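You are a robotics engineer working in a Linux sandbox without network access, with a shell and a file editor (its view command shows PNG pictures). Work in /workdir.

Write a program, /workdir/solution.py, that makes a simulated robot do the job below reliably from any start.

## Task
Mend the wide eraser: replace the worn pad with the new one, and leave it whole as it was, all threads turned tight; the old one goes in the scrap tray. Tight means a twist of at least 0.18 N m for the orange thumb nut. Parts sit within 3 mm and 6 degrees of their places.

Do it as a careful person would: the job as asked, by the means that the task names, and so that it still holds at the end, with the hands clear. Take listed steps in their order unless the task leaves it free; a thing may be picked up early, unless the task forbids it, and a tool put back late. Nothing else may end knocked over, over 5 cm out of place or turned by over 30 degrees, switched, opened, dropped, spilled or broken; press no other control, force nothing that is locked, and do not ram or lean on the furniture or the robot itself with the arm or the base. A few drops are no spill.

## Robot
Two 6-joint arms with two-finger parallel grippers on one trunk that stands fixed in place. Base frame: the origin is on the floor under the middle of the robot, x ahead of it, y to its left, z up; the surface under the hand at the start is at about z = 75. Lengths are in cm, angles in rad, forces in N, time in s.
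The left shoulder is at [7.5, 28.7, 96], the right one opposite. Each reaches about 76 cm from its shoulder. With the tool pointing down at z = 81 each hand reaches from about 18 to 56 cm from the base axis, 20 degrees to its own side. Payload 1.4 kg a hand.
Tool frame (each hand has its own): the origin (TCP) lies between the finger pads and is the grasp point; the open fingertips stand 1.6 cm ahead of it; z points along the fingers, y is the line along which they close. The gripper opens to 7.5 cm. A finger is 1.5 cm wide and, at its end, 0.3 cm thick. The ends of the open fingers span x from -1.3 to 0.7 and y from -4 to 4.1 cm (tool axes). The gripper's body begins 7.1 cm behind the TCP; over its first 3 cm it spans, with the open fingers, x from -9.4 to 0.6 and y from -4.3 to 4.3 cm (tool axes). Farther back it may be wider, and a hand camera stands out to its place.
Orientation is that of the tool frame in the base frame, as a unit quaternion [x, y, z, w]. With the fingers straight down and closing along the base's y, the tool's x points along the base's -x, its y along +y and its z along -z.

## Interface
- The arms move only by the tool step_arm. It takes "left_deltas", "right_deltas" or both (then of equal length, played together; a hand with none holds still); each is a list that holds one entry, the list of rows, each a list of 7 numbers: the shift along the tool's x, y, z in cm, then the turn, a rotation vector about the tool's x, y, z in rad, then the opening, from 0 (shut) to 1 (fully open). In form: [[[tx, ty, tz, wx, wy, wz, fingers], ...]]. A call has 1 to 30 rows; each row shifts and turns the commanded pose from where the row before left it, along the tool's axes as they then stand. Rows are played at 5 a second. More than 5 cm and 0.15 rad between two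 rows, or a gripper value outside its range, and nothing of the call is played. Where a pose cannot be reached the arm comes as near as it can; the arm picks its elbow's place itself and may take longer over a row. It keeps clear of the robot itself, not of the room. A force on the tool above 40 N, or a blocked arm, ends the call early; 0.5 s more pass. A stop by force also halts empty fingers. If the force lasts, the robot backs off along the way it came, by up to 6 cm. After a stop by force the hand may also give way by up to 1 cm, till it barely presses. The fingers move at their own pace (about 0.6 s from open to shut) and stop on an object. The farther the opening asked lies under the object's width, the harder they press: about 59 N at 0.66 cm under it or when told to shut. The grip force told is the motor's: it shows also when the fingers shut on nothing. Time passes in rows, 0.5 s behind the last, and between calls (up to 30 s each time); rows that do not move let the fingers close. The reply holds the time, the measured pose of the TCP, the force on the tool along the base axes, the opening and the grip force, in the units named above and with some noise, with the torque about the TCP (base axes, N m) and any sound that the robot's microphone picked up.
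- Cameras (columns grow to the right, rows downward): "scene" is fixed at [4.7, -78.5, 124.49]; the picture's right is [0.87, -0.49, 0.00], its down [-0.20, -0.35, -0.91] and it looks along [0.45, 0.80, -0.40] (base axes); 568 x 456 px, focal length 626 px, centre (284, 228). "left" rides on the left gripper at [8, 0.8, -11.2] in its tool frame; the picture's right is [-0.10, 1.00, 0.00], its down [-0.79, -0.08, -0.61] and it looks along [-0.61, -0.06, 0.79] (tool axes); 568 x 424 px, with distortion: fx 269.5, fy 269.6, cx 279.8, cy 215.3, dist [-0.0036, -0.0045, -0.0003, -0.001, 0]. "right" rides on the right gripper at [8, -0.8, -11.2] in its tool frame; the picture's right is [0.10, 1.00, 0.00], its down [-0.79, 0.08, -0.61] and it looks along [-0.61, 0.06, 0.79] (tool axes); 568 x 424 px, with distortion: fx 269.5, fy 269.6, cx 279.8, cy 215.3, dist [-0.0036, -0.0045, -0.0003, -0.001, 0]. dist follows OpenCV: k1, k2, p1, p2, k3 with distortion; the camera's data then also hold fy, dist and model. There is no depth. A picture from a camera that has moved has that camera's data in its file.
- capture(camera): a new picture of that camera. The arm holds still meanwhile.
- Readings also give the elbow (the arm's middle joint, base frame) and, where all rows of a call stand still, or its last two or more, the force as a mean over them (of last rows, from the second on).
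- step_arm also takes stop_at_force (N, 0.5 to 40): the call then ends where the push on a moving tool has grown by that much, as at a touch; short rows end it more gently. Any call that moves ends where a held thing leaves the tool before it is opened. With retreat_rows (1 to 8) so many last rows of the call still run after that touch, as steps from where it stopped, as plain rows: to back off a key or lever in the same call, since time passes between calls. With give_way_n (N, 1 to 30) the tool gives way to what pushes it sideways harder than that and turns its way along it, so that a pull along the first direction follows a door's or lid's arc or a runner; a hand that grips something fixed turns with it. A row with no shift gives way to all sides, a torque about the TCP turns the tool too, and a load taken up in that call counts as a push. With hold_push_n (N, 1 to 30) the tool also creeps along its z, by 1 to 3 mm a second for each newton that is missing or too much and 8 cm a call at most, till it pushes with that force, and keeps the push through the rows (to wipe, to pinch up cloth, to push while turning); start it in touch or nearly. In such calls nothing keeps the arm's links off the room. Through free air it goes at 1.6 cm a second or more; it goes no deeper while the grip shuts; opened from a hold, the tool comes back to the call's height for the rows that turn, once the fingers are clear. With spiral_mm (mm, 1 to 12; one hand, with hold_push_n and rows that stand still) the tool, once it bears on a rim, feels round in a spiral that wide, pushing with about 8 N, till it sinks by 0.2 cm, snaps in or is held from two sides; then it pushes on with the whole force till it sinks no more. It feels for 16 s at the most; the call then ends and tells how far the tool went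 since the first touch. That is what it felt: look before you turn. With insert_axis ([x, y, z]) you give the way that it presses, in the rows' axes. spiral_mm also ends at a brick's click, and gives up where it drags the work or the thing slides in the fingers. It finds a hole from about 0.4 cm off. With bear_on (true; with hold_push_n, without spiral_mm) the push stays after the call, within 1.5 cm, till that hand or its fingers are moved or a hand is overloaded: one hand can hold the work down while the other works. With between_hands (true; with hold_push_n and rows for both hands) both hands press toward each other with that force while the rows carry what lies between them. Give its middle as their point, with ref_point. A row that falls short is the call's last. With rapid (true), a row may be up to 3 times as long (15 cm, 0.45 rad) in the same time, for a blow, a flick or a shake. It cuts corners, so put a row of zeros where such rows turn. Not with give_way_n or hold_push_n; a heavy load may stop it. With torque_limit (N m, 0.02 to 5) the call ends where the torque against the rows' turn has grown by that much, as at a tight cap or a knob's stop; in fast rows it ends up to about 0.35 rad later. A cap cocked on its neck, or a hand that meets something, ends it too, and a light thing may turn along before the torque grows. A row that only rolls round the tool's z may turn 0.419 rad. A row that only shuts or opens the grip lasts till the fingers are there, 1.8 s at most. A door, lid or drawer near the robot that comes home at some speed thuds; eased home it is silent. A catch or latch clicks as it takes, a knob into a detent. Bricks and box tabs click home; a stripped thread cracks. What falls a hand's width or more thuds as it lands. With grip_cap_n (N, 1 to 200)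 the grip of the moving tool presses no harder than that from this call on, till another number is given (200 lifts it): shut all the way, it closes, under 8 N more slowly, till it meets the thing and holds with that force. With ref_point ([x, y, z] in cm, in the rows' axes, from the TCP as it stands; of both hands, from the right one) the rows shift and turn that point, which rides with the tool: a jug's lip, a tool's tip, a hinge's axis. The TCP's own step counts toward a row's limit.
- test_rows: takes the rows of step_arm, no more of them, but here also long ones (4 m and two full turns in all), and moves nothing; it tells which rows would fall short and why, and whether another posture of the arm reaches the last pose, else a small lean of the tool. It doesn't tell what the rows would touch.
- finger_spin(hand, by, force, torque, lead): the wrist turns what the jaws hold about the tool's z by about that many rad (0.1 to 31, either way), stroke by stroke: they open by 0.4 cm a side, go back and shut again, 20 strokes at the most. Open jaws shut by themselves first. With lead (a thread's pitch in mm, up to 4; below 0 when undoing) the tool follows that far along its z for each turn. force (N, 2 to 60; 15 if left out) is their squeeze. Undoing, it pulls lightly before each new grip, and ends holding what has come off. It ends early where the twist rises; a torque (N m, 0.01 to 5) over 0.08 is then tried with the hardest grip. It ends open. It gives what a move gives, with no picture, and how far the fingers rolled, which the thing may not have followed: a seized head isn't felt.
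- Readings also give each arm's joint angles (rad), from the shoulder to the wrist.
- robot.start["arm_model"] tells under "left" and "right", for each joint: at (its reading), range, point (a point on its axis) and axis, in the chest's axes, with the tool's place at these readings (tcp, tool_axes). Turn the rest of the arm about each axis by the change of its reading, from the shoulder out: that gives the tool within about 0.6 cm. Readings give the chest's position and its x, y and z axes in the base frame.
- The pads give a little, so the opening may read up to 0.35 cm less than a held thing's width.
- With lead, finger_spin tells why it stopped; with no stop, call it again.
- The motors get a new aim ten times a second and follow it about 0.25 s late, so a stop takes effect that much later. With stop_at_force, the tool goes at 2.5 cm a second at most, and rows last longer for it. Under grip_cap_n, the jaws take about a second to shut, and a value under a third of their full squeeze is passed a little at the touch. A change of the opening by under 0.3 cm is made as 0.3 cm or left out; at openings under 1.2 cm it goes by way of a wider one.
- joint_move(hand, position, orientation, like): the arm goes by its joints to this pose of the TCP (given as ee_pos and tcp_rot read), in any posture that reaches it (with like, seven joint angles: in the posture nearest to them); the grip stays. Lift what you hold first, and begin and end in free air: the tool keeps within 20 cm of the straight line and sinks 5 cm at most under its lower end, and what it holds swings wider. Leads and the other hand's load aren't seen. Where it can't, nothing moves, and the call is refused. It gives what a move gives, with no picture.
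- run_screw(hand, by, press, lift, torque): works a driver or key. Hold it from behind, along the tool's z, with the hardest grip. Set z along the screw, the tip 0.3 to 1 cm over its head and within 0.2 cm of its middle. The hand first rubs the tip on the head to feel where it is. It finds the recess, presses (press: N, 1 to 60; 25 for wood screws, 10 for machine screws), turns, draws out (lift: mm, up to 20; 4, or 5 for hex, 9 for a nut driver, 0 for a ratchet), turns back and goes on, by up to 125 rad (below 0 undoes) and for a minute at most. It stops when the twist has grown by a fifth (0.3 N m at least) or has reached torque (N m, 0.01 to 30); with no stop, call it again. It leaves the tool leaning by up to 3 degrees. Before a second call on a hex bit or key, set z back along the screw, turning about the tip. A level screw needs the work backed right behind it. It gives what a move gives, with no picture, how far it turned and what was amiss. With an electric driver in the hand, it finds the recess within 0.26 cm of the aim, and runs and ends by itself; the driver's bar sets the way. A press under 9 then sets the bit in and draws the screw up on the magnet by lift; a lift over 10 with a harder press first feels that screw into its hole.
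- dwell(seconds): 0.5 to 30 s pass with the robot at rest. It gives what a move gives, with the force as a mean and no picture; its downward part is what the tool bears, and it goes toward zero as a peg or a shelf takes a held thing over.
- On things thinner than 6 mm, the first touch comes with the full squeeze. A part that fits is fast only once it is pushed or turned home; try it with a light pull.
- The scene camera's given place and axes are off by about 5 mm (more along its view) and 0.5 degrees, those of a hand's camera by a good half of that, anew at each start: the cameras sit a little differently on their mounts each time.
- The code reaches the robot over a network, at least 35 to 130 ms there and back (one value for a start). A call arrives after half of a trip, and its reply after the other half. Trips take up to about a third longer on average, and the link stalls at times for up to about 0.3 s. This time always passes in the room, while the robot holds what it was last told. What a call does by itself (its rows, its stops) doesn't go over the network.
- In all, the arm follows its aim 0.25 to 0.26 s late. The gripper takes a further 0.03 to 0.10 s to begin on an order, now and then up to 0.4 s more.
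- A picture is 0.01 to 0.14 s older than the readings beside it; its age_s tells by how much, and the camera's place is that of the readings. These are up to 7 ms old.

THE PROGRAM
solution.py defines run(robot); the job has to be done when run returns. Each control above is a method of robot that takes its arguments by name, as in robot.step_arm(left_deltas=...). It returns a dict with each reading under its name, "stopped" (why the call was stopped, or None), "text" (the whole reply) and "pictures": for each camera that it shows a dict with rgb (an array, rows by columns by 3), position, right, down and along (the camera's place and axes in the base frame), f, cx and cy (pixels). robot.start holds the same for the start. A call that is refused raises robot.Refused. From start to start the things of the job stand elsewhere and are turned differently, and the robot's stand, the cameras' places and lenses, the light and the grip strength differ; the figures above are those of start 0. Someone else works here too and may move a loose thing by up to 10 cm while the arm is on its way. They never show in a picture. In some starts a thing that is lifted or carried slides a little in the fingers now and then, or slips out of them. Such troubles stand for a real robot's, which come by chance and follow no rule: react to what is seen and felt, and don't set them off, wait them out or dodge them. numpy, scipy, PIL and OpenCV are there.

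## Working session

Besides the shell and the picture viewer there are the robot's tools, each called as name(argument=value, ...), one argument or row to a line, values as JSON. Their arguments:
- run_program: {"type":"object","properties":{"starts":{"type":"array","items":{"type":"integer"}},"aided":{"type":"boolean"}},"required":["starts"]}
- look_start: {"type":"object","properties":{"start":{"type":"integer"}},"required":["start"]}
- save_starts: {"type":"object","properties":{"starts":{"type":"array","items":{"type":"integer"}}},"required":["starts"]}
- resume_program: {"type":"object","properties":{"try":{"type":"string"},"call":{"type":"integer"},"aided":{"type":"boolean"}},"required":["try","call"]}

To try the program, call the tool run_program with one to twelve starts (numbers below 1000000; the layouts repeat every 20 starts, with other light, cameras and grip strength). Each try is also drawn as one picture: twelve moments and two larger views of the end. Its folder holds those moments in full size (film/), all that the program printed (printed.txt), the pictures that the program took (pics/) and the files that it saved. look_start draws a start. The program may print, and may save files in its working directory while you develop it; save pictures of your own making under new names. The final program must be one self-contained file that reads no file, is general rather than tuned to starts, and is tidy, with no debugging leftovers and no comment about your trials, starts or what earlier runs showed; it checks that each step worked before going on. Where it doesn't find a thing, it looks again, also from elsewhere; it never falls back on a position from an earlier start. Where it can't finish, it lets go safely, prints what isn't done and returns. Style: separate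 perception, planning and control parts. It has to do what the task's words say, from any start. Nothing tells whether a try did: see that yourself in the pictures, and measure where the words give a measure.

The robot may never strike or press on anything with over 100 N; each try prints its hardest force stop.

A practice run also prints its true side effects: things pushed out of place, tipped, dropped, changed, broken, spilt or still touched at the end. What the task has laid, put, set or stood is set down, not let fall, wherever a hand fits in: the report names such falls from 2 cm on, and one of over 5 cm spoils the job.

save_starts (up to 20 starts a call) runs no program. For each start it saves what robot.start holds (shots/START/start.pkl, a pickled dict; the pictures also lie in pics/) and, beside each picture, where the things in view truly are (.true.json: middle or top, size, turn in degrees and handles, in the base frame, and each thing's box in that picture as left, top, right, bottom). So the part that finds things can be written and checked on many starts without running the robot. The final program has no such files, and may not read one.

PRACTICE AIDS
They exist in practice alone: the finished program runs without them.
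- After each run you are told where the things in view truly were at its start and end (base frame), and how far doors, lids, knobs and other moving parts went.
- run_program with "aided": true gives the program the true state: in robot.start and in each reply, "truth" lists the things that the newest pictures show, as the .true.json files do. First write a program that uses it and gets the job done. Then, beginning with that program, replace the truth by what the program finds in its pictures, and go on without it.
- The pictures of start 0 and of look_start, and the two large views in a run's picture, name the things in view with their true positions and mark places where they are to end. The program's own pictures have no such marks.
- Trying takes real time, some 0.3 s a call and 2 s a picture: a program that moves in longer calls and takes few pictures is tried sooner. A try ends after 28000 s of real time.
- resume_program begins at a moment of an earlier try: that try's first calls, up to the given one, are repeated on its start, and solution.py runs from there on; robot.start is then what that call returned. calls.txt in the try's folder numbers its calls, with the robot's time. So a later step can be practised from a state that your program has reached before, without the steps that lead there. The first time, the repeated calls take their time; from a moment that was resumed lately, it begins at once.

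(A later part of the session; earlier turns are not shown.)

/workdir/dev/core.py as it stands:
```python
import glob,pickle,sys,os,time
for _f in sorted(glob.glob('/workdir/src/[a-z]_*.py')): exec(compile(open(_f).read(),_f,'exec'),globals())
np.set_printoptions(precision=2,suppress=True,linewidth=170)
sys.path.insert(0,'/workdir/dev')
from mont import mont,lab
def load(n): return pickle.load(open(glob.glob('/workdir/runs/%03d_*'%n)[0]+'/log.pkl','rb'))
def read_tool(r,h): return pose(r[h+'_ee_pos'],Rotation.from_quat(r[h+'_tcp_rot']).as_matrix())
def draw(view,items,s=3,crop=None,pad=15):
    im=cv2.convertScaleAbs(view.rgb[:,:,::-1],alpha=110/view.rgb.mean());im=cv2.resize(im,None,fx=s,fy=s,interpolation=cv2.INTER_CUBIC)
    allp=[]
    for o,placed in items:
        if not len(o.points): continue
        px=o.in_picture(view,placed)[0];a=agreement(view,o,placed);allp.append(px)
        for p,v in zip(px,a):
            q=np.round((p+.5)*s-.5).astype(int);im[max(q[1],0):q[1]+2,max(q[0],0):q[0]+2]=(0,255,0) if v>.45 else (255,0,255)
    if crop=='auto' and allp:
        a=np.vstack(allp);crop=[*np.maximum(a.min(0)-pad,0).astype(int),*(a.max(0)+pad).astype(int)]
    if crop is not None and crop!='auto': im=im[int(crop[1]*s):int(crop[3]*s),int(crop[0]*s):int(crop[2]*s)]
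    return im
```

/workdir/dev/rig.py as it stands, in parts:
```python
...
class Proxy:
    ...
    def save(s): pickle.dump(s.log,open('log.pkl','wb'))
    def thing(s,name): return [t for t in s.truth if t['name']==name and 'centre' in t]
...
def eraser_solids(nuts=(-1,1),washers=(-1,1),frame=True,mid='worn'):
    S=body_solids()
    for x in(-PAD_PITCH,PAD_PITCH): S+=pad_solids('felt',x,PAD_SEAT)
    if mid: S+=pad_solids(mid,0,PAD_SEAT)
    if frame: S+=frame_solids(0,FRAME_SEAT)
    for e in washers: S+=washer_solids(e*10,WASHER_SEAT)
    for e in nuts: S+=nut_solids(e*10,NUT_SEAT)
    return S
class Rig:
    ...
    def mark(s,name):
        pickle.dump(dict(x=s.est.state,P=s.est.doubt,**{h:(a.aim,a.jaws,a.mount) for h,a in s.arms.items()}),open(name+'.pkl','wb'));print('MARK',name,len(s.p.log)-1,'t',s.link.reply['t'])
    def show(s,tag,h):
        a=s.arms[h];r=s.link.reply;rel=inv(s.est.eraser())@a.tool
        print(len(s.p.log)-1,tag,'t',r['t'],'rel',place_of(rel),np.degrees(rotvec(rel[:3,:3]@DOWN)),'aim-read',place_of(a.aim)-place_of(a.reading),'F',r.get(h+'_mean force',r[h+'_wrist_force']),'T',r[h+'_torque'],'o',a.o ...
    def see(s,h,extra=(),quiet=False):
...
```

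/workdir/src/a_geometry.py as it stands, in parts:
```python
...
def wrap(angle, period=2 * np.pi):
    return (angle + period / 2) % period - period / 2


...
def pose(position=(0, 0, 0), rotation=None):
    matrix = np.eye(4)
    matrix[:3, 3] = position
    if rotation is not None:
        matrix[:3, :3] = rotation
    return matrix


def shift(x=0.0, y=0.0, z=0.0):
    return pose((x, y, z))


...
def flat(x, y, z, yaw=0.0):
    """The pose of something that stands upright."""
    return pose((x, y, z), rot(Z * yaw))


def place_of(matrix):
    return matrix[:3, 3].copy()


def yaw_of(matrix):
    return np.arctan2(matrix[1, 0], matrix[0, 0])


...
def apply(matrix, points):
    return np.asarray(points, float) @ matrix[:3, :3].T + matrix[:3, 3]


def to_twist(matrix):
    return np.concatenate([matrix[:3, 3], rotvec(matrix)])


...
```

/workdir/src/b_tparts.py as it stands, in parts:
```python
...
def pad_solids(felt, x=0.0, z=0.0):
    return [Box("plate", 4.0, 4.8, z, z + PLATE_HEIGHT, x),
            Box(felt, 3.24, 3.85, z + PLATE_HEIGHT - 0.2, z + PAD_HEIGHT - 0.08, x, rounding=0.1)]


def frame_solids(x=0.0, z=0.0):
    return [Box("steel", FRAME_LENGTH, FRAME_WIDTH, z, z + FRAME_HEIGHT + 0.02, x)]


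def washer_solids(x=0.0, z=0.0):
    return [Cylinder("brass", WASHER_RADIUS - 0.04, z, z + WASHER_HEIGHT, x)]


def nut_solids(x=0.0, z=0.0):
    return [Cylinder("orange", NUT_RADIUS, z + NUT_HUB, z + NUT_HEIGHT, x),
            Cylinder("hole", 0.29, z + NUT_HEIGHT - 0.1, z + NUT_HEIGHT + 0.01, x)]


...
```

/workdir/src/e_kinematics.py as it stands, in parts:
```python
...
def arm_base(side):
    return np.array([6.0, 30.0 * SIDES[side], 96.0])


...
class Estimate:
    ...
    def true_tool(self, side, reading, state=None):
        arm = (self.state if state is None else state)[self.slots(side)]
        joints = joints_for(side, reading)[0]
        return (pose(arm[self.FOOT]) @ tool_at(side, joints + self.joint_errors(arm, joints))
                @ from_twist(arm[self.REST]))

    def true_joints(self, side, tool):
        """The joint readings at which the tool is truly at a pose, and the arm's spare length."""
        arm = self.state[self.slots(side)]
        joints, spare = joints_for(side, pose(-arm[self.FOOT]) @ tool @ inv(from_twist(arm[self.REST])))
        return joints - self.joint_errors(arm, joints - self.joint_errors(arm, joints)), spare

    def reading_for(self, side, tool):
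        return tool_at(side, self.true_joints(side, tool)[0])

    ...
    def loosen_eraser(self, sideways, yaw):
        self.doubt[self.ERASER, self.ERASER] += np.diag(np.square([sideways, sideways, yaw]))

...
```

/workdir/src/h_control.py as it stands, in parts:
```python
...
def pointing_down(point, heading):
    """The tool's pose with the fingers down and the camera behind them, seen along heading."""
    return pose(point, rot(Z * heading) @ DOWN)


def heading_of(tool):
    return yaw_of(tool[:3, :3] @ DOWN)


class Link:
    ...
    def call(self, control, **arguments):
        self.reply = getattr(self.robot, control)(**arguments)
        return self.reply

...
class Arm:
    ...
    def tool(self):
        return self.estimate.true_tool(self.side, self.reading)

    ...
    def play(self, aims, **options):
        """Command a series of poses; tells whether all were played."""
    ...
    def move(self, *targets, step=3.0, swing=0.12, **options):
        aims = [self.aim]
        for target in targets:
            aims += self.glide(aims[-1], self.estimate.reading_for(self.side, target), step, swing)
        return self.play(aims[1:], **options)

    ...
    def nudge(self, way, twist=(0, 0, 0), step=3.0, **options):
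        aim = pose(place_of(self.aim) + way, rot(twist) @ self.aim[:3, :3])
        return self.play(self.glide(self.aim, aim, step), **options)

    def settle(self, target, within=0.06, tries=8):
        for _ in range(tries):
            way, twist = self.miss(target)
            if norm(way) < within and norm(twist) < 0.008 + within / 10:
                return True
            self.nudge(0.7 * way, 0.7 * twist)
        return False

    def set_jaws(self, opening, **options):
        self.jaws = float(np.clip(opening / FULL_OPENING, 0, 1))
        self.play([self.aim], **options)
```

View /workdir/runs/012_start13/film.png

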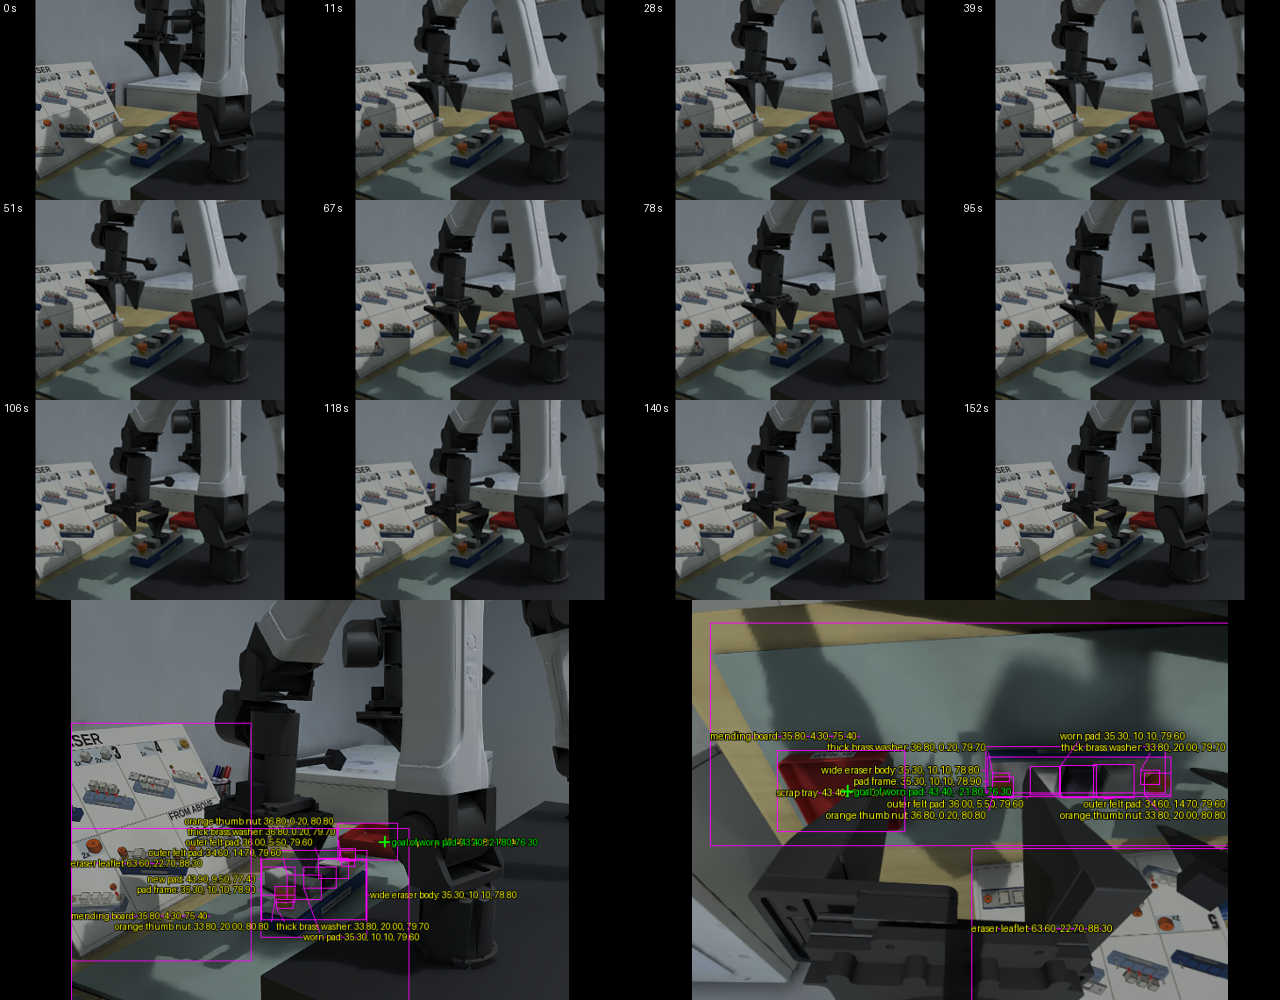

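```bash
cd /workdir; cat > solution.py <<'EOF'
import sys;sys.path.insert(0,'/workdir/dev')
from rig import *
import traceback
def slack(g,h,T):
    q,sp=g.est.true_joints(h,T);return min((q-JOINT_RANGE[:,0]).min(),(JOINT_RANGE[:,1]-q).min(),sp/5)
def run(robot):
    g=Rig(robot)
    try: job(g,int(os.getcwd().split('start')[-1]))
    except Exception: traceback.print_exc(file=sys.stdout)
    g.p.save()
def job(g,start):
    A=g.arms;E=g.est.eraser;t0=time.time();cur=[None]
    mode={14:'own',1:'builtin',3:'ride',13:'own'}[start]
    st=dict(nuts=[-1,1],washers=[-1,1],frame=True,mid='worn')
    def upd(): g.S=eraser_solids(**st)
    def truth(name,near):
        T=g.p.thing(name)
        if not T: g.p.capture(camera='scene');T=g.p.thing(name)
        if not T: return None
        return min(T,key=lambda t:norm(np.array(t['centre'][:2])-near[:2]))
    def tr(name,near):
        t=truth(name,near);b=truth('wide eraser body',near)
        print('   TRUTH',name,t and (t['centre'],t['yaw'],t['tilt'],t['foot_top_z']),'body',b and (b['centre'],b['yaw']),'real %.0f'%(time.time()-t0))
    def use(h):
        if cur[0]!=h:
            o='left' if h=='right' else 'right'
            a=A[o];a.move(pose([0,0,max(0,92-a.tool[2,3])])@a.tool,pointing_down([28,36*SIDES[o],99],0),step=4.5);cur[0]=h
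        return A[h]
    def up(a,z=86.5):
        a.move(pose([0,0,max(0,z-a.tool[2,3])])@a.tool,step=1.5)
    def best(cands): return max(cands,key=lambda c:min(slack(g,c[0],pose([0,0,d])@T) for T in c[1:] for d in(0,4))-.05*abs(g.est.true_joints(c[0],c[1])[0][5]))
    def bearing(h,p): d=p[:2]-arm_base(h)[:2];return np.arctan2(d[1],d[0])
    def goto(h,T,ex=()):
        a=use(h);up(a);a.move(pose([0,0,max(3.5,87-T()[2,3])])@T(),step=4);g.est.loosen_eraser(.1,.005);g.see(h,ex)
        a.move(pose([0,0,2])@T(),step=1.5);g.see(h,ex);a.settle(pose([0,0,2])@T(),.12,3);a.move(T(),step=1);a.settle(T(),.1,4);g.see(h,ex);return a
    side=1 if apply(E(),[0,1,0])[0]>E()[0,3] else -1
    B=truth('mending board',np.zeros(3));Bp=flat(*B['centre'],np.radians(B['yaw']));npad=truth('new pad',np.zeros(3))
    def free(p): q=apply(inv(Bp),p);return min(16-abs(q[1]),norm(p[:2]-npad['centre'][:2])-3)
    fs=max((1,-1),key=lambda s:min(free(apply(E(),[x,8.5*s,0])) for x in(-12,-6,0,6,12)));print('frame side',fs)
    def nutarm(e): return min(SIDES,key=lambda h:abs(norm(apply(E(),[10*e,0,0])[:2]-arm_base(h)[:2])-33))
    def at(h,e,z,d): p=apply(E(),[10*e,0,z]);return pointing_down(p,bearing(h,p)+d)
    def rows(a,items,**o):
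        R=[]
        for T,op in items:
            aim=a.aim if T is None else g.est.reading_for(a.side,T);R.append([*to_twist(inv(a.aim)@aim).tolist(),op/7.5]);a.aim=aim;a.jaws=op/7.5
        r=g.link.call('step_arm',**{a.side+'_deltas':[R]},**o)
        if r['stopped'] or 'out of reach' in r['text']: a.aim=a.reading
        return r['stopped']
    def grab(a,cap,name,part):
        a.set_jaws(0,grip_cap_n=cap);g.show('grip '+name,a.side);return inv(a.tool)@part
    def lay(a,held,where,ex,name,op):
        T=where@inv(held);a.move(pose([0,0,max(0,a.tool[2,3]-T[2,3])])@T,step=2);g.see(a.side,ex);tr(name,place_of(where));a.move(pose([0,0,.6])@T,step=1.5);a.move(pose([0,0,-.35])@T,step=.3);g.show('laid '+name,a.side);print('   z',(a.tool@held)[2,3]-where[2,3]);a.set_jaws(op);up(a,84);g.see(a.side);tr(name,place_of(where))
    park={}
    for e in(-1,1):
        h=nutarm(e);a=use(h);a.set_jaws(4.6);up(a)
        for d,z in((0,13),(-1.2,10),(1.2,10)): a.move(at(h,e,z,d),step=4.5,swing=.14);g.see(h)
        a=goto(h,lambda:at(h,e,6.22,-1.8))
        for k in range(12):
            z=6.22+min(.6,.058*k)
            if k==0:
                a.set_jaws(0,grip_cap_n=200)
                for d in(.03,.06,.09,.12,.16,.2): a.move(at(h,e,z,-1.8+d));g.show('undo',h)
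            rows(a,[(None,2.2)]*2+[(at(h,e,z+.058*s,-1.6+3.4*s if k==0 else -1.8+3.6*s),2.2) for s in np.arange(1,10)/9]+[(None,4.4)]*2+[(at(h,e,z+.058,1.8-3.6*s),4.4) for s in np.arange(1,10)/9],rapid=True)
            if e in st['nuts']: st['nuts'].remove(e)
            upd();g.S+=nut_solids(10*e,NUT_SEAT+min(.6,.058*k+.058));g.est.loosen_eraser(.15,.01);g.see(h,quiet=k%4>0)
        tr('orange thumb nut',apply(E(),[10*e,0,0]))
        if mode=='ride': upd();continue
        upd();a.move(at(h,e,6.82,0),swing=.4,rapid=True);g.see(h);a.settle(at(h,e,6.82,0),.1,4);held=grab(a,25,'nut',E()@shift(10*e,0,4.8));ex=[(nut_solids(),held)]
        a.move(at(h,e,8.8,0),step=.6);g.see(h,ex);park['nut',e]=E()@shift(10*e+e*5.5,0,0);lay(a,held,park['nut',e],ex,'orange thumb nut',4.6)
        a=goto(h,lambda:at(h,e,5.1,0));held=grab(a,20,'washer',E()@shift(10*e,0,3.4));st['washers'].remove(e);upd();ex=[(washer_solids(),held)]
        a.move(at(h,e,8.4,0),step=.6);g.see(h,ex);park['washer',e]=E()@shift(10*e,-fs*6.5,0);lay(a,held,park['washer',e],ex,'thick brass washer',4.6)
    g.mark('nuts_off')
    on=lambda z,d,P=None:(E() if P is None else P)@pointing_down([0,0,z],d)
    fp=E()@shift(0,8.5*fs,0)
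    h,T,_=best([(h,on(4.3,d),on(1.7,d,fp)) for h in SIDES for d in(0,np.pi)]);fh=h;fd=heading_of(T)-yaw_of(E());print('frame arm',h,fd,slack(g,h,T))
    use(h).set_jaws(7.5);a=goto(h,lambda:on(4.3,fd));held=grab(a,200,'frame',E()@shift(0,0,2.6));st['frame']=False;st['washers']=[];upd();ex=[(frame_solids(),held)]
    for z in(5,6,7,8.6): a.move(on(z,fd),step=.4);g.show('frame up',h);g.see(h,ex);tr('pad frame',place_of(E()))
    lay(a,held,fp,ex,'pad frame',7.5);g.mark('frame_off')
    for e in(-1,1): tr('orange thumb nut',apply(E(),[10*e,0,0]));tr('thick brass washer',apply(E(),[10*e,0,0]))
    tray=truth('scrap tray',np.zeros(3));tp=lambda d:flat(*tray['centre'][:2],76.3,d)
    h='right';_,T=best([(h,on(4.9,d)) for d in(0,np.pi)]);d=heading_of(T)-yaw_of(E());print('worn slack',slack(g,h,T))
    use(h).set_jaws(6.5);a=goto(h,lambda:on(4.9,d));held=grab(a,15,'worn',E()@shift(0,0,2.2));st['mid']=None;upd();ex=[(pad_solids('worn'),held)]
    a.move(on(8.9,d),step=.6);g.show('worn up',h);g.see(h,ex);tr('worn pad',place_of(E()))
    lay(a,held,tp(bearing(h,np.array(tray['centre']))+d),ex,'worn pad',6)
    up(a,88);a.move(pointing_down(place_of(E())+[-4,-4,11],bearing(h,place_of(E()))));g.see(h);g.mark('worn_off')
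    def loose(name,near):
        t=truth(name,near);return flat(*t['centre'][:2],BOARD_Z,np.radians(t['yaw']))
    def fetch(h,name,near,T,cap,op):
        a=use(h);a.set_jaws(op);up(a);a.move(pose([0,0,7])@T(loose(name,near)),step=4);g.see(h);P=loose(name,near);a=goto(h,lambda:T(P));held=grab(a,cap,name,P);a.move(pose([0,0,7.2])@T(P),step=1.2);return a,held
    def insert(a,held,ex,x,entry,seat,name,flip=0):
        h=a.side;tgt=lambda z,o=(0,0):E()@flat(x+o[0],o[1],z,flip)@inv(held)
        part=lambda:place_of(inv(E())@a.tool@held)-[x,0,0]
        a.move(tgt(max(entry,5.8)+1),step=2.5);g.see(h,ex);a.move(tgt(entry+.5),step=1);g.see(h,ex);a.settle(tgt(entry+.5),.1,4);g.see(h,ex);a.settle(tgt(entry+.5),.1,4);print('  above',part());tr(name,apply(E(),[x,0,0]))
        if name[0] in'ot' and x>0: a.nudge([.3,0,0]);print('  off on purpose',part())
        a.nudge([0,0,-1.3],step=.3);g.show('down '+name,h);print('  at',part());g.see(h,ex,True);tr(name,apply(E(),[x,0,0]))
        if part()[2]>entry-.25:
            if mode=='builtin': a.play([a.aim]*3,hold_push_n=6,spiral_mm=6);a.aim=a.reading
            else: a.play([pose([r*np.cos(t),r*np.sin(t),-.2])@a.aim for r,t in zip([*np.linspace(.15,.55,26),.4,.2,.1,0],np.arange(30)*.8)])
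            g.show('spiral',h);print('  at',part());g.est.loosen_eraser(.2,.01);g.see(h,ex);tr(name,apply(E(),[x,0,0]))
        a.nudge([0,0,seat-.5-(place_of(inv(E())@g.est.true_tool(h,a.aim)@held)[2])],step=.4);g.show('seat '+name,h);print('  at',part());g.est.loosen_eraser(.2,.01);g.see(h,ex);tr(name,apply(E(),[x,0,0]))
    NP=loose('new pad',np.zeros(3));c=best([(h,on(2.7,d,NP),on(4.9,d2)) for h in SIDES for d in(0,np.pi) for d2 in(0,np.pi)]);d=heading_of(c[1])-yaw_of(NP);d2=heading_of(c[2])-yaw_of(E())
    a,held=fetch(c[0],'new pad',np.zeros(3),lambda P:on(2.7,d,P),15,6.5);insert(a,held,[(pad_solids('felt'),held)],0,2.9,2.2,'new pad',d2-d);a.set_jaws(6.5);up(a);st['mid']='felt';upd();g.see(a.side);tr('new pad',place_of(E()));g.mark('new_in')
    a,held=fetch(fh,'pad frame',place_of(fp),lambda P:on(1.7,fd+yaw_of(E())-yaw_of(P)+wrap(yaw_of(P)-yaw_of(E()),np.pi),P),200,7.5)
    flip=np.round(wrap(heading_of(on(0,fd))-heading_of(E()@inv(held)))/np.pi)*np.pi
    insert(a,held,[(frame_solids(),held)],0,5.8,2.6,'pad frame',flip);a.set_jaws(7.5);up(a);st['frame']=True;upd();g.see(a.side);tr('pad frame',place_of(E()));g.mark('frame_on')
    for e in(-1,1): tr('orange thumb nut',apply(E(),[10*e,0,0]));tr('thick brass washer',apply(E(),[10*e,0,0]))
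    for e in(-1,1):
        h=nutarm(e)
        if mode!='ride':
            for kind,name,z,seat,cap,sol in(('washer','thick brass washer',1.7,3.4,20,washer_solids()),('nut','orange thumb nut',2.02,4.8,25,nut_solids())):
                a,held=fetch(h,name,place_of(park[kind,e]),lambda P:pointing_down(place_of(P)+Z*z,bearing(h,place_of(P))),cap,4.6)
                flip=heading_of(at(h,e,0,0 if kind=='washer' else 1.0))-heading_of(E()@inv(held))
                insert(a,held,[(sol,held)],10*e,5.8,seat,name,flip)
                if kind=='washer': a.set_jaws(4.6);up(a);st['washers'].append(e);upd();g.see(h);tr(name,apply(E(),[10*e,0,0]))
            a.set_jaws(4.4,grip_cap_n=200)
        else:
            use(h).set_jaws(4.4,grip_cap_n=200);a=goto(h,lambda:at(h,e,6.82,1.0))
        a.move(at(h,e,6.7,1.8),swing=.4,rapid=True);g.mark('screw%d'%e);done=False
        for k in range(16):
            z=6.7-min(.5,.058*k)
            rows(a,[(None,2.2)]*3)
            s=rows(a,[(at(h,e,z-.058*s,1.8-3.6*s),2.2) for s in np.arange(1,31)/30] if k>=9 else [(at(h,e,z-.058*s,1.8-3.6*s),2.2) for s in np.arange(1,10)/9],torque_limit=.12,rapid=True)
            g.show('stroke %d'%k,h);g.est.loosen_eraser(.15,.01);g.see(h,quiet=True);tr('orange thumb nut',apply(E(),[10*e,0,0]))
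            if s and k>=8:
                d=heading_of(a.tool)-bearing(h,apply(E(),[10*e,0,0]));press=1.2 if e>0 else 0
                if d>-1.2:
                    a.set_jaws(0)
                    for j in range(1,26):
                        a.move(at(h,e,6.22-press,d-.025*j));g.show('tight',h)
                        if j%3==0: g.p.capture(camera=h);tr('orange thumb nut',apply(E(),[10*e,0,0]))
                        if abs(g.link.reply[h+'_torque'][2])>(.45 if start!=13 else 3): break
                    done=True
            a.set_jaws(4.4)
            if done: break
            g.see(h,quiet=True);a.move(at(h,e,z,1.8),swing=.4,rapid=True)
        up(a);st['nuts'].append(e);upd();g.est.loosen_eraser(.5,.05);g.see(h)
    g.mark('end')
EOF
```

```text
(no output)
```

run_program(
  starts=[14,1,3,13],
  aided=true,
)

```text
start 14: the program ran to its end; ended at 1110 s after 622 calls; force stops 1, the hardest at 44 N; side effects: none; picture: runs/013_start14/film.png
truly, at the start (base frame, cm): wide eraser body middle [29.2, 5.9, 78.8], turned -103.0 degrees; outer felt pad middle [30.3, 10.5, 79.6], turned -103.0 degrees; new pad middle [40.6, 24.7, 77.4], turned -81.0 degrees; outer felt pad middle [28.2, 1.3, 79.6], turned -103.0 degrees; pad frame middle [29.2, 5.9, 78.9], turned -103.0 degrees; thick brass washer middle [31.5, 15.6, 79.7], turned -103.0 degrees; thick brass washer middle [26.9, -3.8, 79.7], turned -103.0 degrees; orange thumb nut middle [31.5, 15.6, 80.8], turned -103.0 degrees; orange thumb nut middle [26.9, -3.8, 80.8], turned -103.0 degrees; worn pad middle [29.2, 5.9, 79.6], turned -103.0 degrees; scrap tray top [31.9, -23.2, 76.3], turned -99.0 degrees; scrap tray middle [31.9, -23.2, 77.4], turned -99.0 degrees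; mending board middle [33.0, 3.9, 75.4], turned -99.0 degrees; eraser leaflet middle [64.5, 10.3, 88.3], turned -104.0 degrees
truly, at the end (base frame, cm): wide eraser body middle [31.9, 9.4, 78.8], turned -66.0 degrees; outer felt pad middle [30.0, 13.7, 79.6], turned -66.0 degrees; new pad middle [31.9, 9.4, 79.6], turned -67.0 degrees; outer felt pad middle [33.7, 5.1, 79.6], turned -66.0 degrees; pad frame middle [31.9, 9.5, 78.9], turned -66.0 degrees; thick brass washer middle [27.1, 21.4, 76.3], turned 119.0 degrees; orange thumb nut middle [25.2, 20.8, 77.1], turned -63.0 degrees; orange thumb nut middle [30.9, -9.3, 76.6], turned 29.0 degrees; mending board middle [33.1, 3.9, 75.4], turned -99.0 degrees; scrap tray middle [31.9, -23.2, 77.4], turned -99.0 degrees; eraser leaflet middle [64.5, 10.3, 88.3], turned -104.0 degrees; small whiteboard middle [60.6, 54.3, 75.4], turned -96.0 degrees
 [9.97 0.02 4.75] [ 0.41 -0.96 29.74] aim-read [-0.03 -0.07  1.45] F [1.9, 2.1, 0.0] T [-0.02, 0.03, 0.0] o 2.24 0.0 None stops so far: 1, the hardest at 44 N
   TRUTH orange thumb nut ([30.9, -9.3, 76.6], 29.0, 0, [75.9, 77.4]) body ([31.8, 9.3, 78.8], -66.0) real 2675
580 stroke 9 t 1003.5 rel [10.    0.11  4.76] [ 0.24 -0.94 29.73] aim-read [-0.12 -0.04  1.4 ] F [0.0, 0.4, -0.1] T [-0.02, 0.04, 0.03] o 2.24 0.1 None stops so far: 1, the hardest at 44 N
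   TRUTH orange thumb nut ([30.9, -9.3, 76.6], 29.0, 0, [75.9, 77.4]) body ([31.8, 9.3, 78.8], -66.0) real 2707
586 stroke 10 t 1019.6 rel [9.99 0.14 4.69] [ 0.15 -1.01 29.99] aim-read [-0.15 -0.06  1.47] F [0.2, 0.8, 0.3] T [-0.01, -0.02, 0.06] o 2.24 0.1 None stops so far: 1, the hardest at 44 N
   TRUTH orange thumb nut ([30.9, -9.3, 76.6], 29.0, 0, [75.9, 77.4]) body ([31.8, 9.4, 78.8], -66.0) real 2738
592 stroke 11 t 1035.8 rel [10.09  0.08  4.73] [ 0.4  -1.12 29.64] aim-read [-0.1   0.05  1.44] F [1.2, 1.4, 0.4] T [0.0, 0.02, 0.04] o 2.24 0.0 None stops so far: 1, the hardest at 44 N
   TRUTH orange thumb nut ([30.9, -9.3, 76.6], 29.0, 0, [75.9, 77.4]) body ([31.9, 9.4, 78.8], -66.0) real 2777
598 stroke 12 t 1052.0 rel [10.07  0.11  4.74] [ 0.41 -0.96 29.73] aim-read [-0.13  0.03  1.42] F [-1.4, -0.3, 0.4] T [0.02, -0.03, 0.04] o 2.24 0.1 None stops so far: 1, the hardest at 44 N
   TRUTH orange thumb nut ([30.9, -9.3, 76.6], 29.0, 0, [75.9, 77.4]) body ([31.9, 9.4, 78.8], -66.0) real 2806
604 stroke 13 t 1068.1 rel [10.03  0.08  4.77] [ 0.48 -1.04 30.25] aim-read [-0.09 -0.01  1.39] F [2.1, 1.7, -0.3] T [-0.02, 0.01, 0.06] o 2.24 0.1 None stops so far: 1, the hardest at 44 N
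   TRUTH orange thumb nut ([30.9, -9.3, 76.6], 29.0, 0, [75.9, 77.4]) body ([31.9, 9.4, 78.8], -66.0) real 2836
610 stroke 14 t 1084.2 rel [10.12  0.1   4.65] [ 0.4  -1.11 30.09] aim-read [-0.13  0.08  1.52] F [-1.2, 0.2, 0.1] T [0.0, -0.01, 0.03] o 2.24 0.1 None stops so far: 1, the hardest at 44 N
   TRUTH orange thumb nut ([30.9, -9.3, 76.6], 29.0, 0, [75.9, 77.4]) body ([31.9, 9.4, 78.8], -66.0) real 2864
616 stroke 15 t 1100.9 rel [10.1  -0.01  4.7 ] [ 0.4  -1.12 29.99] aim-read [-0.01  0.07  1.46] F [-1.4, -1.5, 0.7] T [0.01, -0.04, 0.06] o 2.24 0.0 None stops so far: 1, the hardest at 44 N
   TRUTH orange thumb nut ([30.9, -9.3, 76.6], 29.0, 0, [75.9, 77.4]) body ([31.9, 9.4, 78.8], -66.0) real 2895
   see 196 sig 13.5 score 0.07 n 640 [-0.34 -1.75  0.02] [-0.01  0.02  8.9 ] E [29.14  9.19] -82.3
MARK end 622 t 1110.3

start 1: the program ran to its end; ended at 1259 s after 635 calls; force stops 2, the hardest at 42 N; side effects: none; picture: runs/013_start1/film.png
truly, at the start (base frame, cm): wide eraser body middle [28.6, -10.1, 78.8], turned -102.0 degrees; outer felt pad middle [29.6, -5.5, 79.6], turned -102.0 degrees; new pad middle [37.0, 8.2, 77.4], turned 112.0 degrees; outer felt pad middle [27.7, -14.7, 79.6], turned -102.0 degrees; pad frame middle [28.6, -10.1, 78.9], turned -102.0 degrees; thick brass washer middle [30.7, -0.3, 79.7], turned -102.0 degrees; thick brass washer middle [26.6, -19.9, 79.7], turned -102.0 degrees; orange thumb nut middle [30.7, -0.3, 80.8], turned -102.0 degrees; orange thumb nut middle [26.6, -19.9, 80.8], turned -102.0 degrees; worn pad middle [28.6, -10.1, 79.6], turned -102.0 degrees; scrap tray top [26.5, -37.0, 76.3], turned -132.0 degrees; scrap tray middle [26.5, -37.0, 77.4], turned -132.0 degrees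; mending board middle [28.4, -17.1, 75.4], turned -125.0 degrees; eraser leaflet middle [63.8, -26.6, 88.3], turned -141.0 degrees; folded paper middle [50.0, -55.2, 75.1], its own corners [[47.0, -48.5, 75.0], [42.8, -54.3, 75.2], [52.7, -61.8, 75.2], [57.1, -55.6, 75.0]], 39% lying open
truly, at the end (base frame, cm): wide eraser body middle [25.3, -10.8, 78.8], turned -107.0 degrees; outer felt pad middle [26.6, -6.3, 79.6], turned -107.0 degrees; new pad middle [33.4, -18.3, 78.0], turned 74.0 degrees; outer felt pad middle [23.8, -15.3, 79.6], turned -108.0 degrees; pad frame middle [31.5, -10.5, 76.3], turned -108.0 degrees; thick brass washer middle [24.7, 1.5, 76.3], turned -117.0 degrees; thick brass washer middle [19.0, -17.2, 76.3], turned -122.0 degrees; orange thumb nut middle [33.4, -0.9, 77.4], turned 118.0 degrees; orange thumb nut middle [27.3, -20.2, 77.4], turned 74.0 degrees; worn pad middle [25.2, -10.9, 79.6], turned -107.0 degrees; scrap tray top [26.8, -38.4, 76.3], turned -135.0 degrees; mending board middle [28.4, -17.1, 75.4], turned -125.0 degrees; scrap tray middle [26.8, -38.4, 77.4], turned -135.0 degrees; eraser leaflet middle [63.8, -26.6, 88.3], turned -141.0 degrees; folded paper middle [50.0, -55.2, 75.1], its own corners [[47.0, -48.5, 75.0], [42.8, -54.3, 75.2], [52.7, -61.8, 75.2], [57.1, -55.6, 75.0]], 39% lying open
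  30.27] aim-read [ 0.1  -0.1  -0.03] F [0.8, 0.2, 1.1] T [0.0, 0.04, 0.02] o 2.25 0.0 None stops so far: 2, the hardest at 42 N
   TRUTH orange thumb nut ([27.3, -20.2, 77.4], 74.0, 0, [76.7, 78.2]) body ([25.3, -10.8, 78.8], -107.0) real 3100
593 stroke 9 t 1148.2 rel [ 9.96 -0.15  6.24] [-0.33 -0.39 30.27] aim-read [ 0.14 -0.09 -0.09] F [0.7, 0.2, 0.4] T [0.0, 0.04, 0.04] o 2.25 0.1 None stops so far: 2, the hardest at 42 N
   TRUTH orange thumb nut ([27.3, -20.2, 77.4], 74.0, 0, [76.7, 78.2]) body ([25.3, -10.8, 78.8], -107.0) real 3129
599 stroke 10 t 1165.1 rel [ 9.91 -0.14  6.25] [-0.24 -0.46 30.44] aim-read [ 0.12 -0.14 -0.1 ] F [1.4, 0.3, -0.6] T [-0.03, 0.05, 0.03] o 2.25 0.1 None stops so far: 2, the hardest at 42 N
   TRUTH orange thumb nut ([27.3, -20.2, 77.4], 74.0, 0, [76.7, 78.2]) body ([25.3, -10.8, 78.8], -107.0) real 3159
605 stroke 11 t 1182.1 rel [ 9.94 -0.21  6.3 ] [-0.27 -0.3  30.59] aim-read [ 0.19 -0.13 -0.15] F [-1.1, -0.2, -1.0] T [0.03, 0.0, 0.06] o 2.25 0.1 None stops so far: 2, the hardest at 42 N
   TRUTH orange thumb nut ([27.3, -20.2, 77.4], 74.0, 0, [76.7, 78.2]) body ([25.3, -10.8, 78.8], -107.0) real 3189
611 stroke 12 t 1198.7 rel [ 9.92 -0.11  6.31] [-0.21 -0.2  30.59] aim-read [ 0.09 -0.11 -0.16] F [0.0, 0.3, 0.2] T [-0.01, -0.02, 0.01] o 2.25 0.0 None stops so far: 2, the hardest at 42 N
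   TRUTH orange thumb nut ([27.3, -20.2, 77.4], 74.0, 0, [76.7, 78.2]) body ([25.3, -10.8, 78.8], -107.0) real 3219
617 stroke 13 t 1215.3 rel [ 9.95 -0.23  6.32] [-0.34 -0.39 30.69] aim-read [ 0.22 -0.13 -0.17] F [0.7, 0.5, -0.2] T [-0.02, -0.02, 0.0] o 2.25 0.1 None stops so far: 2, the hardest at 42 N
   TRUTH orange thumb nut ([27.3, -20.2, 77.4], 74.0, 0, [76.7, 78.2]) body ([25.3, -10.8, 78.8], -107.0) real 3248
623 stroke 14 t 1232.1 rel [ 9.85 -0.22  6.33] [-0.32 -0.4  30.44] aim-read [ 0.18 -0.22 -0.18] F [1.7, 1.5, -0.4] T [0.0, 0.03, 0.01] o 2.25 0.0 None stops so far: 2, the hardest at 42 N
   TRUTH orange thumb nut ([27.3, -20.2, 77.4], 74.0, 0, [76.7, 78.2]) body ([25.3, -10.8, 78.8], -107.0) real 3279
629 stroke 15 t 1248.8 rel [ 9.83 -0.24  6.43] [-0.23 -0.47 30.76] aim-read [ 0.2  -0.25 -0.28] F [0.6, 1.1, 0.8] T [0.02, 0.02, 0.04] o 2.25 0.0 None stops so far: 2, the hardest at 42 N
   TRUTH orange thumb nut ([27.3, -20.2, 77.4], 74.0, 0, [76.7, 78.2]) body ([25.3, -10.8, 78.8], -107.0) real 3308
   see 197 sig 21.3 score 0.15 n 707 [1.95 2.25 0.  ] [ 0.03 -0.02  0.39] E [ 30.05 -10.45] -107.7
MARK end 635 t 1258.8

start 3: the program ran to its end; ended at 745 s after 465 calls; force stops 0; side effects: none; picture: runs/013_start3/film.png
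truly, at the start (base frame, cm): wide eraser body middle [40.1, 4.0, 78.8], turned -111.0 degrees; outer felt pad middle [41.7, 8.4, 79.6], turned -111.0 degrees; new pad middle [44.2, 28.7, 77.4], turned 165.0 degrees; outer felt pad middle [38.4, -0.4, 79.6], turned -111.0 degrees; pad frame middle [40.1, 4.0, 78.9], turned -111.0 degrees; thick brass washer middle [43.6, 13.3, 79.7], turned -111.0 degrees; thick brass washer middle [36.5, -5.3, 79.7], turned -111.0 degrees; orange thumb nut middle [43.6, 13.3, 80.8], turned -111.0 degrees; orange thumb nut middle [36.5, -5.3, 80.8], turned -111.0 degrees; worn pad middle [40.1, 4.0, 79.6], turned -111.0 degrees; scrap tray top [35.9, -17.6, 76.3], turned 160.0 degrees; scrap tray middle [35.9, -17.6, 77.4], turned 160.0 degrees; mending board middle [39.6, 1.1, 75.4], turned -103.0 degrees
truly, at the end (base frame, cm): wide eraser body middle [39.6, 3.1, 78.8], turned -103.0 degrees; outer felt pad middle [40.6, 7.7, 79.6], turned -103.0 degrees; new pad middle [44.2, 28.7, 77.4], turned 165.0 degrees; outer felt pad middle [38.5, -1.5, 79.6], turned -103.0 degrees; pad frame middle [47.9, 1.0, 76.3], turned -103.0 degrees; thick brass washer middle [50.2, 10.7, 77.1], turned -104.0 degrees; thick brass washer middle [45.6, -8.7, 77.1], turned -103.0 degrees; orange thumb nut middle [50.3, 10.7, 78.2], turned 15.0 degrees; orange thumb nut middle [45.6, -8.8, 78.2], turned 17.0 degrees; worn pad middle [39.5, 3.1, 79.6], turned -103.0 degrees; scrap tray top [35.9, -17.6, 76.3], turned 160.0 degrees; mending board middle [39.6, 1.1, 75.4], turned -103.0 degrees; scrap tray middle [35.9, -17.6, 77.4], turned 160.0 degrees; eraser leaflet middle [71.5, 4.3, 88.3], turned -99.0 degrees
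10 t 672.9 rel [10.07 -0.15  6.12] [   0.2    -0.44 -120.2 ] aim-read [0. 0. 0.] F [-1.4, -1.5, 0.3] T [-0.01, 0.01, 0.03] o 2.23 0.0 None right hand out of reach, approached as far as the arm can: row 1 (row 1: the arm would meet the other arm; short by 0.0 cm and 0.087 rad)
   TRUTH orange thumb nut ([45.6, -8.8, 78.2], 17.0, 0, [77.5, 79.0]) body ([39.6, 3.1, 78.8], -103.0) real 1734
435 stroke 11 t 685.0 rel [9.96 0.01 6.09] [   0.14    0.15 -120.3 ] aim-read [0. 0. 0.] F [0.9, 0.1, 0.0] T [0.0, -0.01, 0.0] o 2.23 0.1 None right hand out of reach, approached as far as the arm can: row 1 (row 1: the arm would meet the other arm; short by 0.0 cm and 0.087 rad)
   TRUTH orange thumb nut ([45.6, -8.8, 78.2], 17.0, 0, [77.5, 79.0]) body ([39.6, 3.1, 78.8], -103.0) real 1760
441 stroke 12 t 697.4 rel [10.11 -0.07  6.07] [  -0.12   -0.17 -120.45] aim-read [0. 0. 0.] F [0.4, -0.2, -1.0] T [0.0, 0.01, -0.02] o 2.23 0.1 None right hand out of reach, approached as far as the arm can: row 1 (row 1: the arm would meet the other arm; short by 0.0 cm and 0.087 rad)
   TRUTH orange thumb nut ([45.6, -8.8, 78.2], 17.0, 0, [77.5, 79.0]) body ([39.6, 3.1, 78.8], -103.0) real 1788
447 stroke 13 t 709.4 rel [10.   -0.01  6.17] [   0.19   -0.02 -118.96] aim-read [0. 0. 0.] F [0.4, -1.0, -0.4] T [0.02, 0.02, 0.01] o 2.23 0.0 None right hand out of reach, approached as far as the arm can: row 1 (row 1: the arm would meet the other arm; short by 0.1 cm and 0.105 rad)
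   TRUTH orange thumb nut ([45.6, -8.8, 78.2], 17.0, 0, [77.5, 79.0]) body ([39.6, 3.1, 78.8], -103.0) real 1816
453 stroke 14 t 721.7 rel [9.98 0.05 6.29] [  -0.39   -0.08 -119.57] aim-read [0. 0. 0.] F [-2.8, -0.8, 0.0] T [0.01, -0.01, 0.01] o 2.23 0.1 None right hand out of reach, approached as far as the arm can: row 1 (row 1: the arm would meet the other arm; short by 0.0 cm and 0.105 rad)
   TRUTH orange thumb nut ([45.6, -8.8, 78.2], 17.0, 0, [77.5, 79.0]) body ([39.6, 3.1, 78.8], -103.0) real 1844
459 stroke 15 t 733.9 rel [9.93 0.06 6.26] [  -0.04    0.35 -119.1 ] aim-read [0. 0. 0.] F [-0.6, 0.4, -0.2] T [-0.02, 0.01, 0.0] o 2.23 0.0 None right hand out of reach, approached as far as the arm can: row 1 (row 1: the arm would meet the other arm; short by 0.1 cm and 0.105 rad)
   TRUTH orange thumb nut ([45.6, -8.8, 78.2], 17.0, 0, [77.5, 79.0]) body ([39.6, 3.1, 78.8], -103.0) real 1871
   see 143 sig 13.9 score 0.23 n 663 [-0.12 -0.13 -0.11] [-0.04 -0.03 -0.47] E [39.59  3.04] -102.0
MARK end 465 t 745.2

start 13: the program ran to its end; ended at 968 s after 633 calls; force stops 0; side effects: none; picture: runs/013_start13/film.png
truly, at the start (base frame, cm): wide eraser body middle [35.3, 10.1, 78.8], turned -81.0 degrees; outer felt pad middle [34.6, 14.7, 79.6], turned -81.0 degrees; new pad middle [43.9, 9.5, 77.4], turned 74.0 degrees; outer felt pad middle [36.0, 5.5, 79.6], turned -81.0 degrees; pad frame middle [35.3, 10.1, 78.9], turned -81.0 degrees; thick brass washer middle [33.8, 20.0, 79.7], turned -81.0 degrees; thick brass washer middle [36.8, 0.2, 79.7], turned -81.0 degrees; orange thumb nut middle [33.8, 20.0, 80.8], turned -81.0 degrees; orange thumb nut middle [36.8, 0.2, 80.8], turned -81.0 degrees; worn pad middle [35.3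, 10.1, 79.6], turned -81.0 degrees; scrap tray top [43.4, -21.8, 76.3], turned -80.0 degrees; mending board middle [35.8, 4.3, 75.4], turned -80.0 degrees; scrap tray middle [43.4, -21.8, 77.4], turned -80.0 degrees; eraser leaflet middle [63.6, 22.7, 88.3], turned -75.0 degrees
truly, at the end (base frame, cm): wide eraser body middle [43.3, 5.2, 78.8], turned -109.0 degrees; outer felt pad middle [44.8, 9.7, 79.6], turned -108.0 degrees; new pad middle [43.3, 5.2, 79.6], turned 72.0 degrees; outer felt pad middle [41.9, 0.8, 79.6], turned -108.0 degrees; pad frame middle [43.3, 5.2, 78.9], turned -108.0 degrees; thick brass washer middle [46.4, 14.7, 79.7], turned -127.0 degrees; thick brass washer middle [45.4, -1.3, 76.3], turned -66.0 degrees; orange thumb nut middle [40.1, -4.3, 80.8], turned 101.0 degrees; worn pad middle [43.6, -21.9, 77.8], turned -167.0 degrees; scrap tray top [43.4, -21.8, 76.3], turned -80.0 degrees; mending board middle [35.8, 4.3, 75.4], turned -80.0 degrees; scrap tray middle [43.4, -21.8, 77.4], turned -80.0 degrees; eraser leaflet middle [63.6, 22.7, 88.3], turned -75.0 degrees; folded paper middle [76.9, -6.9, 75.1], its own corners [[70.0, -4.4, 75.0], [71.3, -11.4, 75.2], [83.5, -9.6, 75.2], [82.2, -2.1, 75.0]], 39% lying open; small whiteboard middle [45.9, 62.0, 75.4], turned -77.0 degrees
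tight t 955.6 rel [ 9.84 -0.01  5.59] [-0.01  0.05 72.85] aim-read [ 0.09 -0.14 -0.57] F [2.6, 1.8, 3.7] T [-0.26, -0.12, 0.18] o 2.45 54.8 None 
615 tight t 956.4 rel [9.83 0.02 5.59] [-0.14 -0.03 71.47] aim-read [ 0.08 -0.16 -0.57] F [1.1, 0.8, 2.4] T [0.03, -0.02, 0.21] o 2.45 54.3 None 
616 tight t 957.2 rel [9.82 0.06 5.59] [-0.15 -0.05 69.98] aim-read [ 0.05 -0.19 -0.57] F [0.8, 1.9, 1.7] T [-0.19, -0.04, 0.16] o 2.45 54.4 None 
   TRUTH orange thumb nut ([40.1, -4.0, 80.8], 115.0, 0, [80.1, 81.6]) body ([40.9, 6.0, 78.8], -94.0) real 3168
618 tight t 958.2 rel [9.87 0.05 5.58] [-0.07 -0.02 68.03] aim-read [ 0.03 -0.14 -0.56] F [0.3, 0.8, 1.1] T [-0.21, -0.04, 0.11] o 2.45 54.4 None 
619 tight t 959.0 rel [9.93 0.   5.58] [-0.12 -0.2  66.77] aim-read [ 0.04 -0.06 -0.56] F [1.1, 0.2, 3.2] T [-0.11, 0.15, 0.16] o 2.45 54.4 None 
620 tight t 959.8 rel [ 9.96 -0.04  5.58] [ 0.08 -0.09 65.39] aim-read [ 0.07 -0.01 -0.56] F [2.0, 1.2, 2.4] T [-0.22, 0.16, 0.08] o 2.45 53.6 None 
   TRUTH orange thumb nut ([40.1, -4.2, 80.8], 111.0, 0, [80.1, 81.6]) body ([41.6, 5.7, 78.8], -99.0) real 3189
622 tight t 960.7 rel [ 9.97 -0.06  5.57] [-0.04 -0.17 64.24] aim-read [ 0.08  0.01 -0.55] F [0.6, 0.7, 2.6] T [-0.08, -0.01, 0.14] o 2.45 54.2 None 
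623 tight t 961.5 rel [ 9.99 -0.08  5.57] [-0.01 -0.02 62.75] aim-read [ 0.08  0.03 -0.55] F [2.3, 1.0, 2.1] T [-0.08, 0.02, 0.16] o 2.45 54.5 None 
624 tight t 962.3 rel [10.03 -0.1   5.59] [-0.02 -0.04 61.38] aim-read [ 0.08  0.07 -0.57] F [0.5, 1.2, 2.0] T [-0.19, 0.05, 0.17] o 2.45 54.2 None 
   TRUTH orange thumb nut ([40.1, -4.3, 80.8], 107.0, 0, [80.1, 81.6]) body ([42.3, 5.5, 78.8], -103.0) real 3210
626 tight t 963.2 rel [10.06 -0.11  5.57] [ 0.02 -0.17 59.77] aim-read [ 0.08  0.11 -0.54] F [2.2, 1.0, 1.9] T [-0.14, -0.01, 0.19] o 2.45 54.3 None 
627 tight t 964.0 rel [10.02 -0.09  5.57] [ 0.01 -0.19 58.86] aim-read [ 0.08  0.06 -0.54] F [1.0, 0.6, 2.4] T [-0.08, 0.0, 0.16] o 2.45 54.9 None 
628 tight t 964.8 rel [10.   -0.02  5.56] [-0.06 -0.1  57.25] aim-read [ 0.03  0.02 -0.53] F [0.0, 0.5, 2.8] T [-0.1, -0.06, 0.18] o 2.45 53.8 None 
   TRUTH orange thumb nut ([40.1, -4.2, 80.8], 103.0, 0, [80.1, 81.6]) body ([43.0, 5.3, 78.8], -107.0) real 3230
630 tight t 965.7 rel [ 9.98 -0.03  5.57] [ 0.03 -0.07 55.76] aim-read [ 0.05 -0.   -0.55] F [1.0, 0.9, 2.5] T [-0.15, -0.01, 0.18] o 2.45 54.5 None 
   see 188 sig 29.2 score 0.26 n 375 [ 0.13 -0.02 -0.06] [ 0.01 -0.    0.75] E [35.1   4.75] -61.5
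MARK end 633 t 968.1
```

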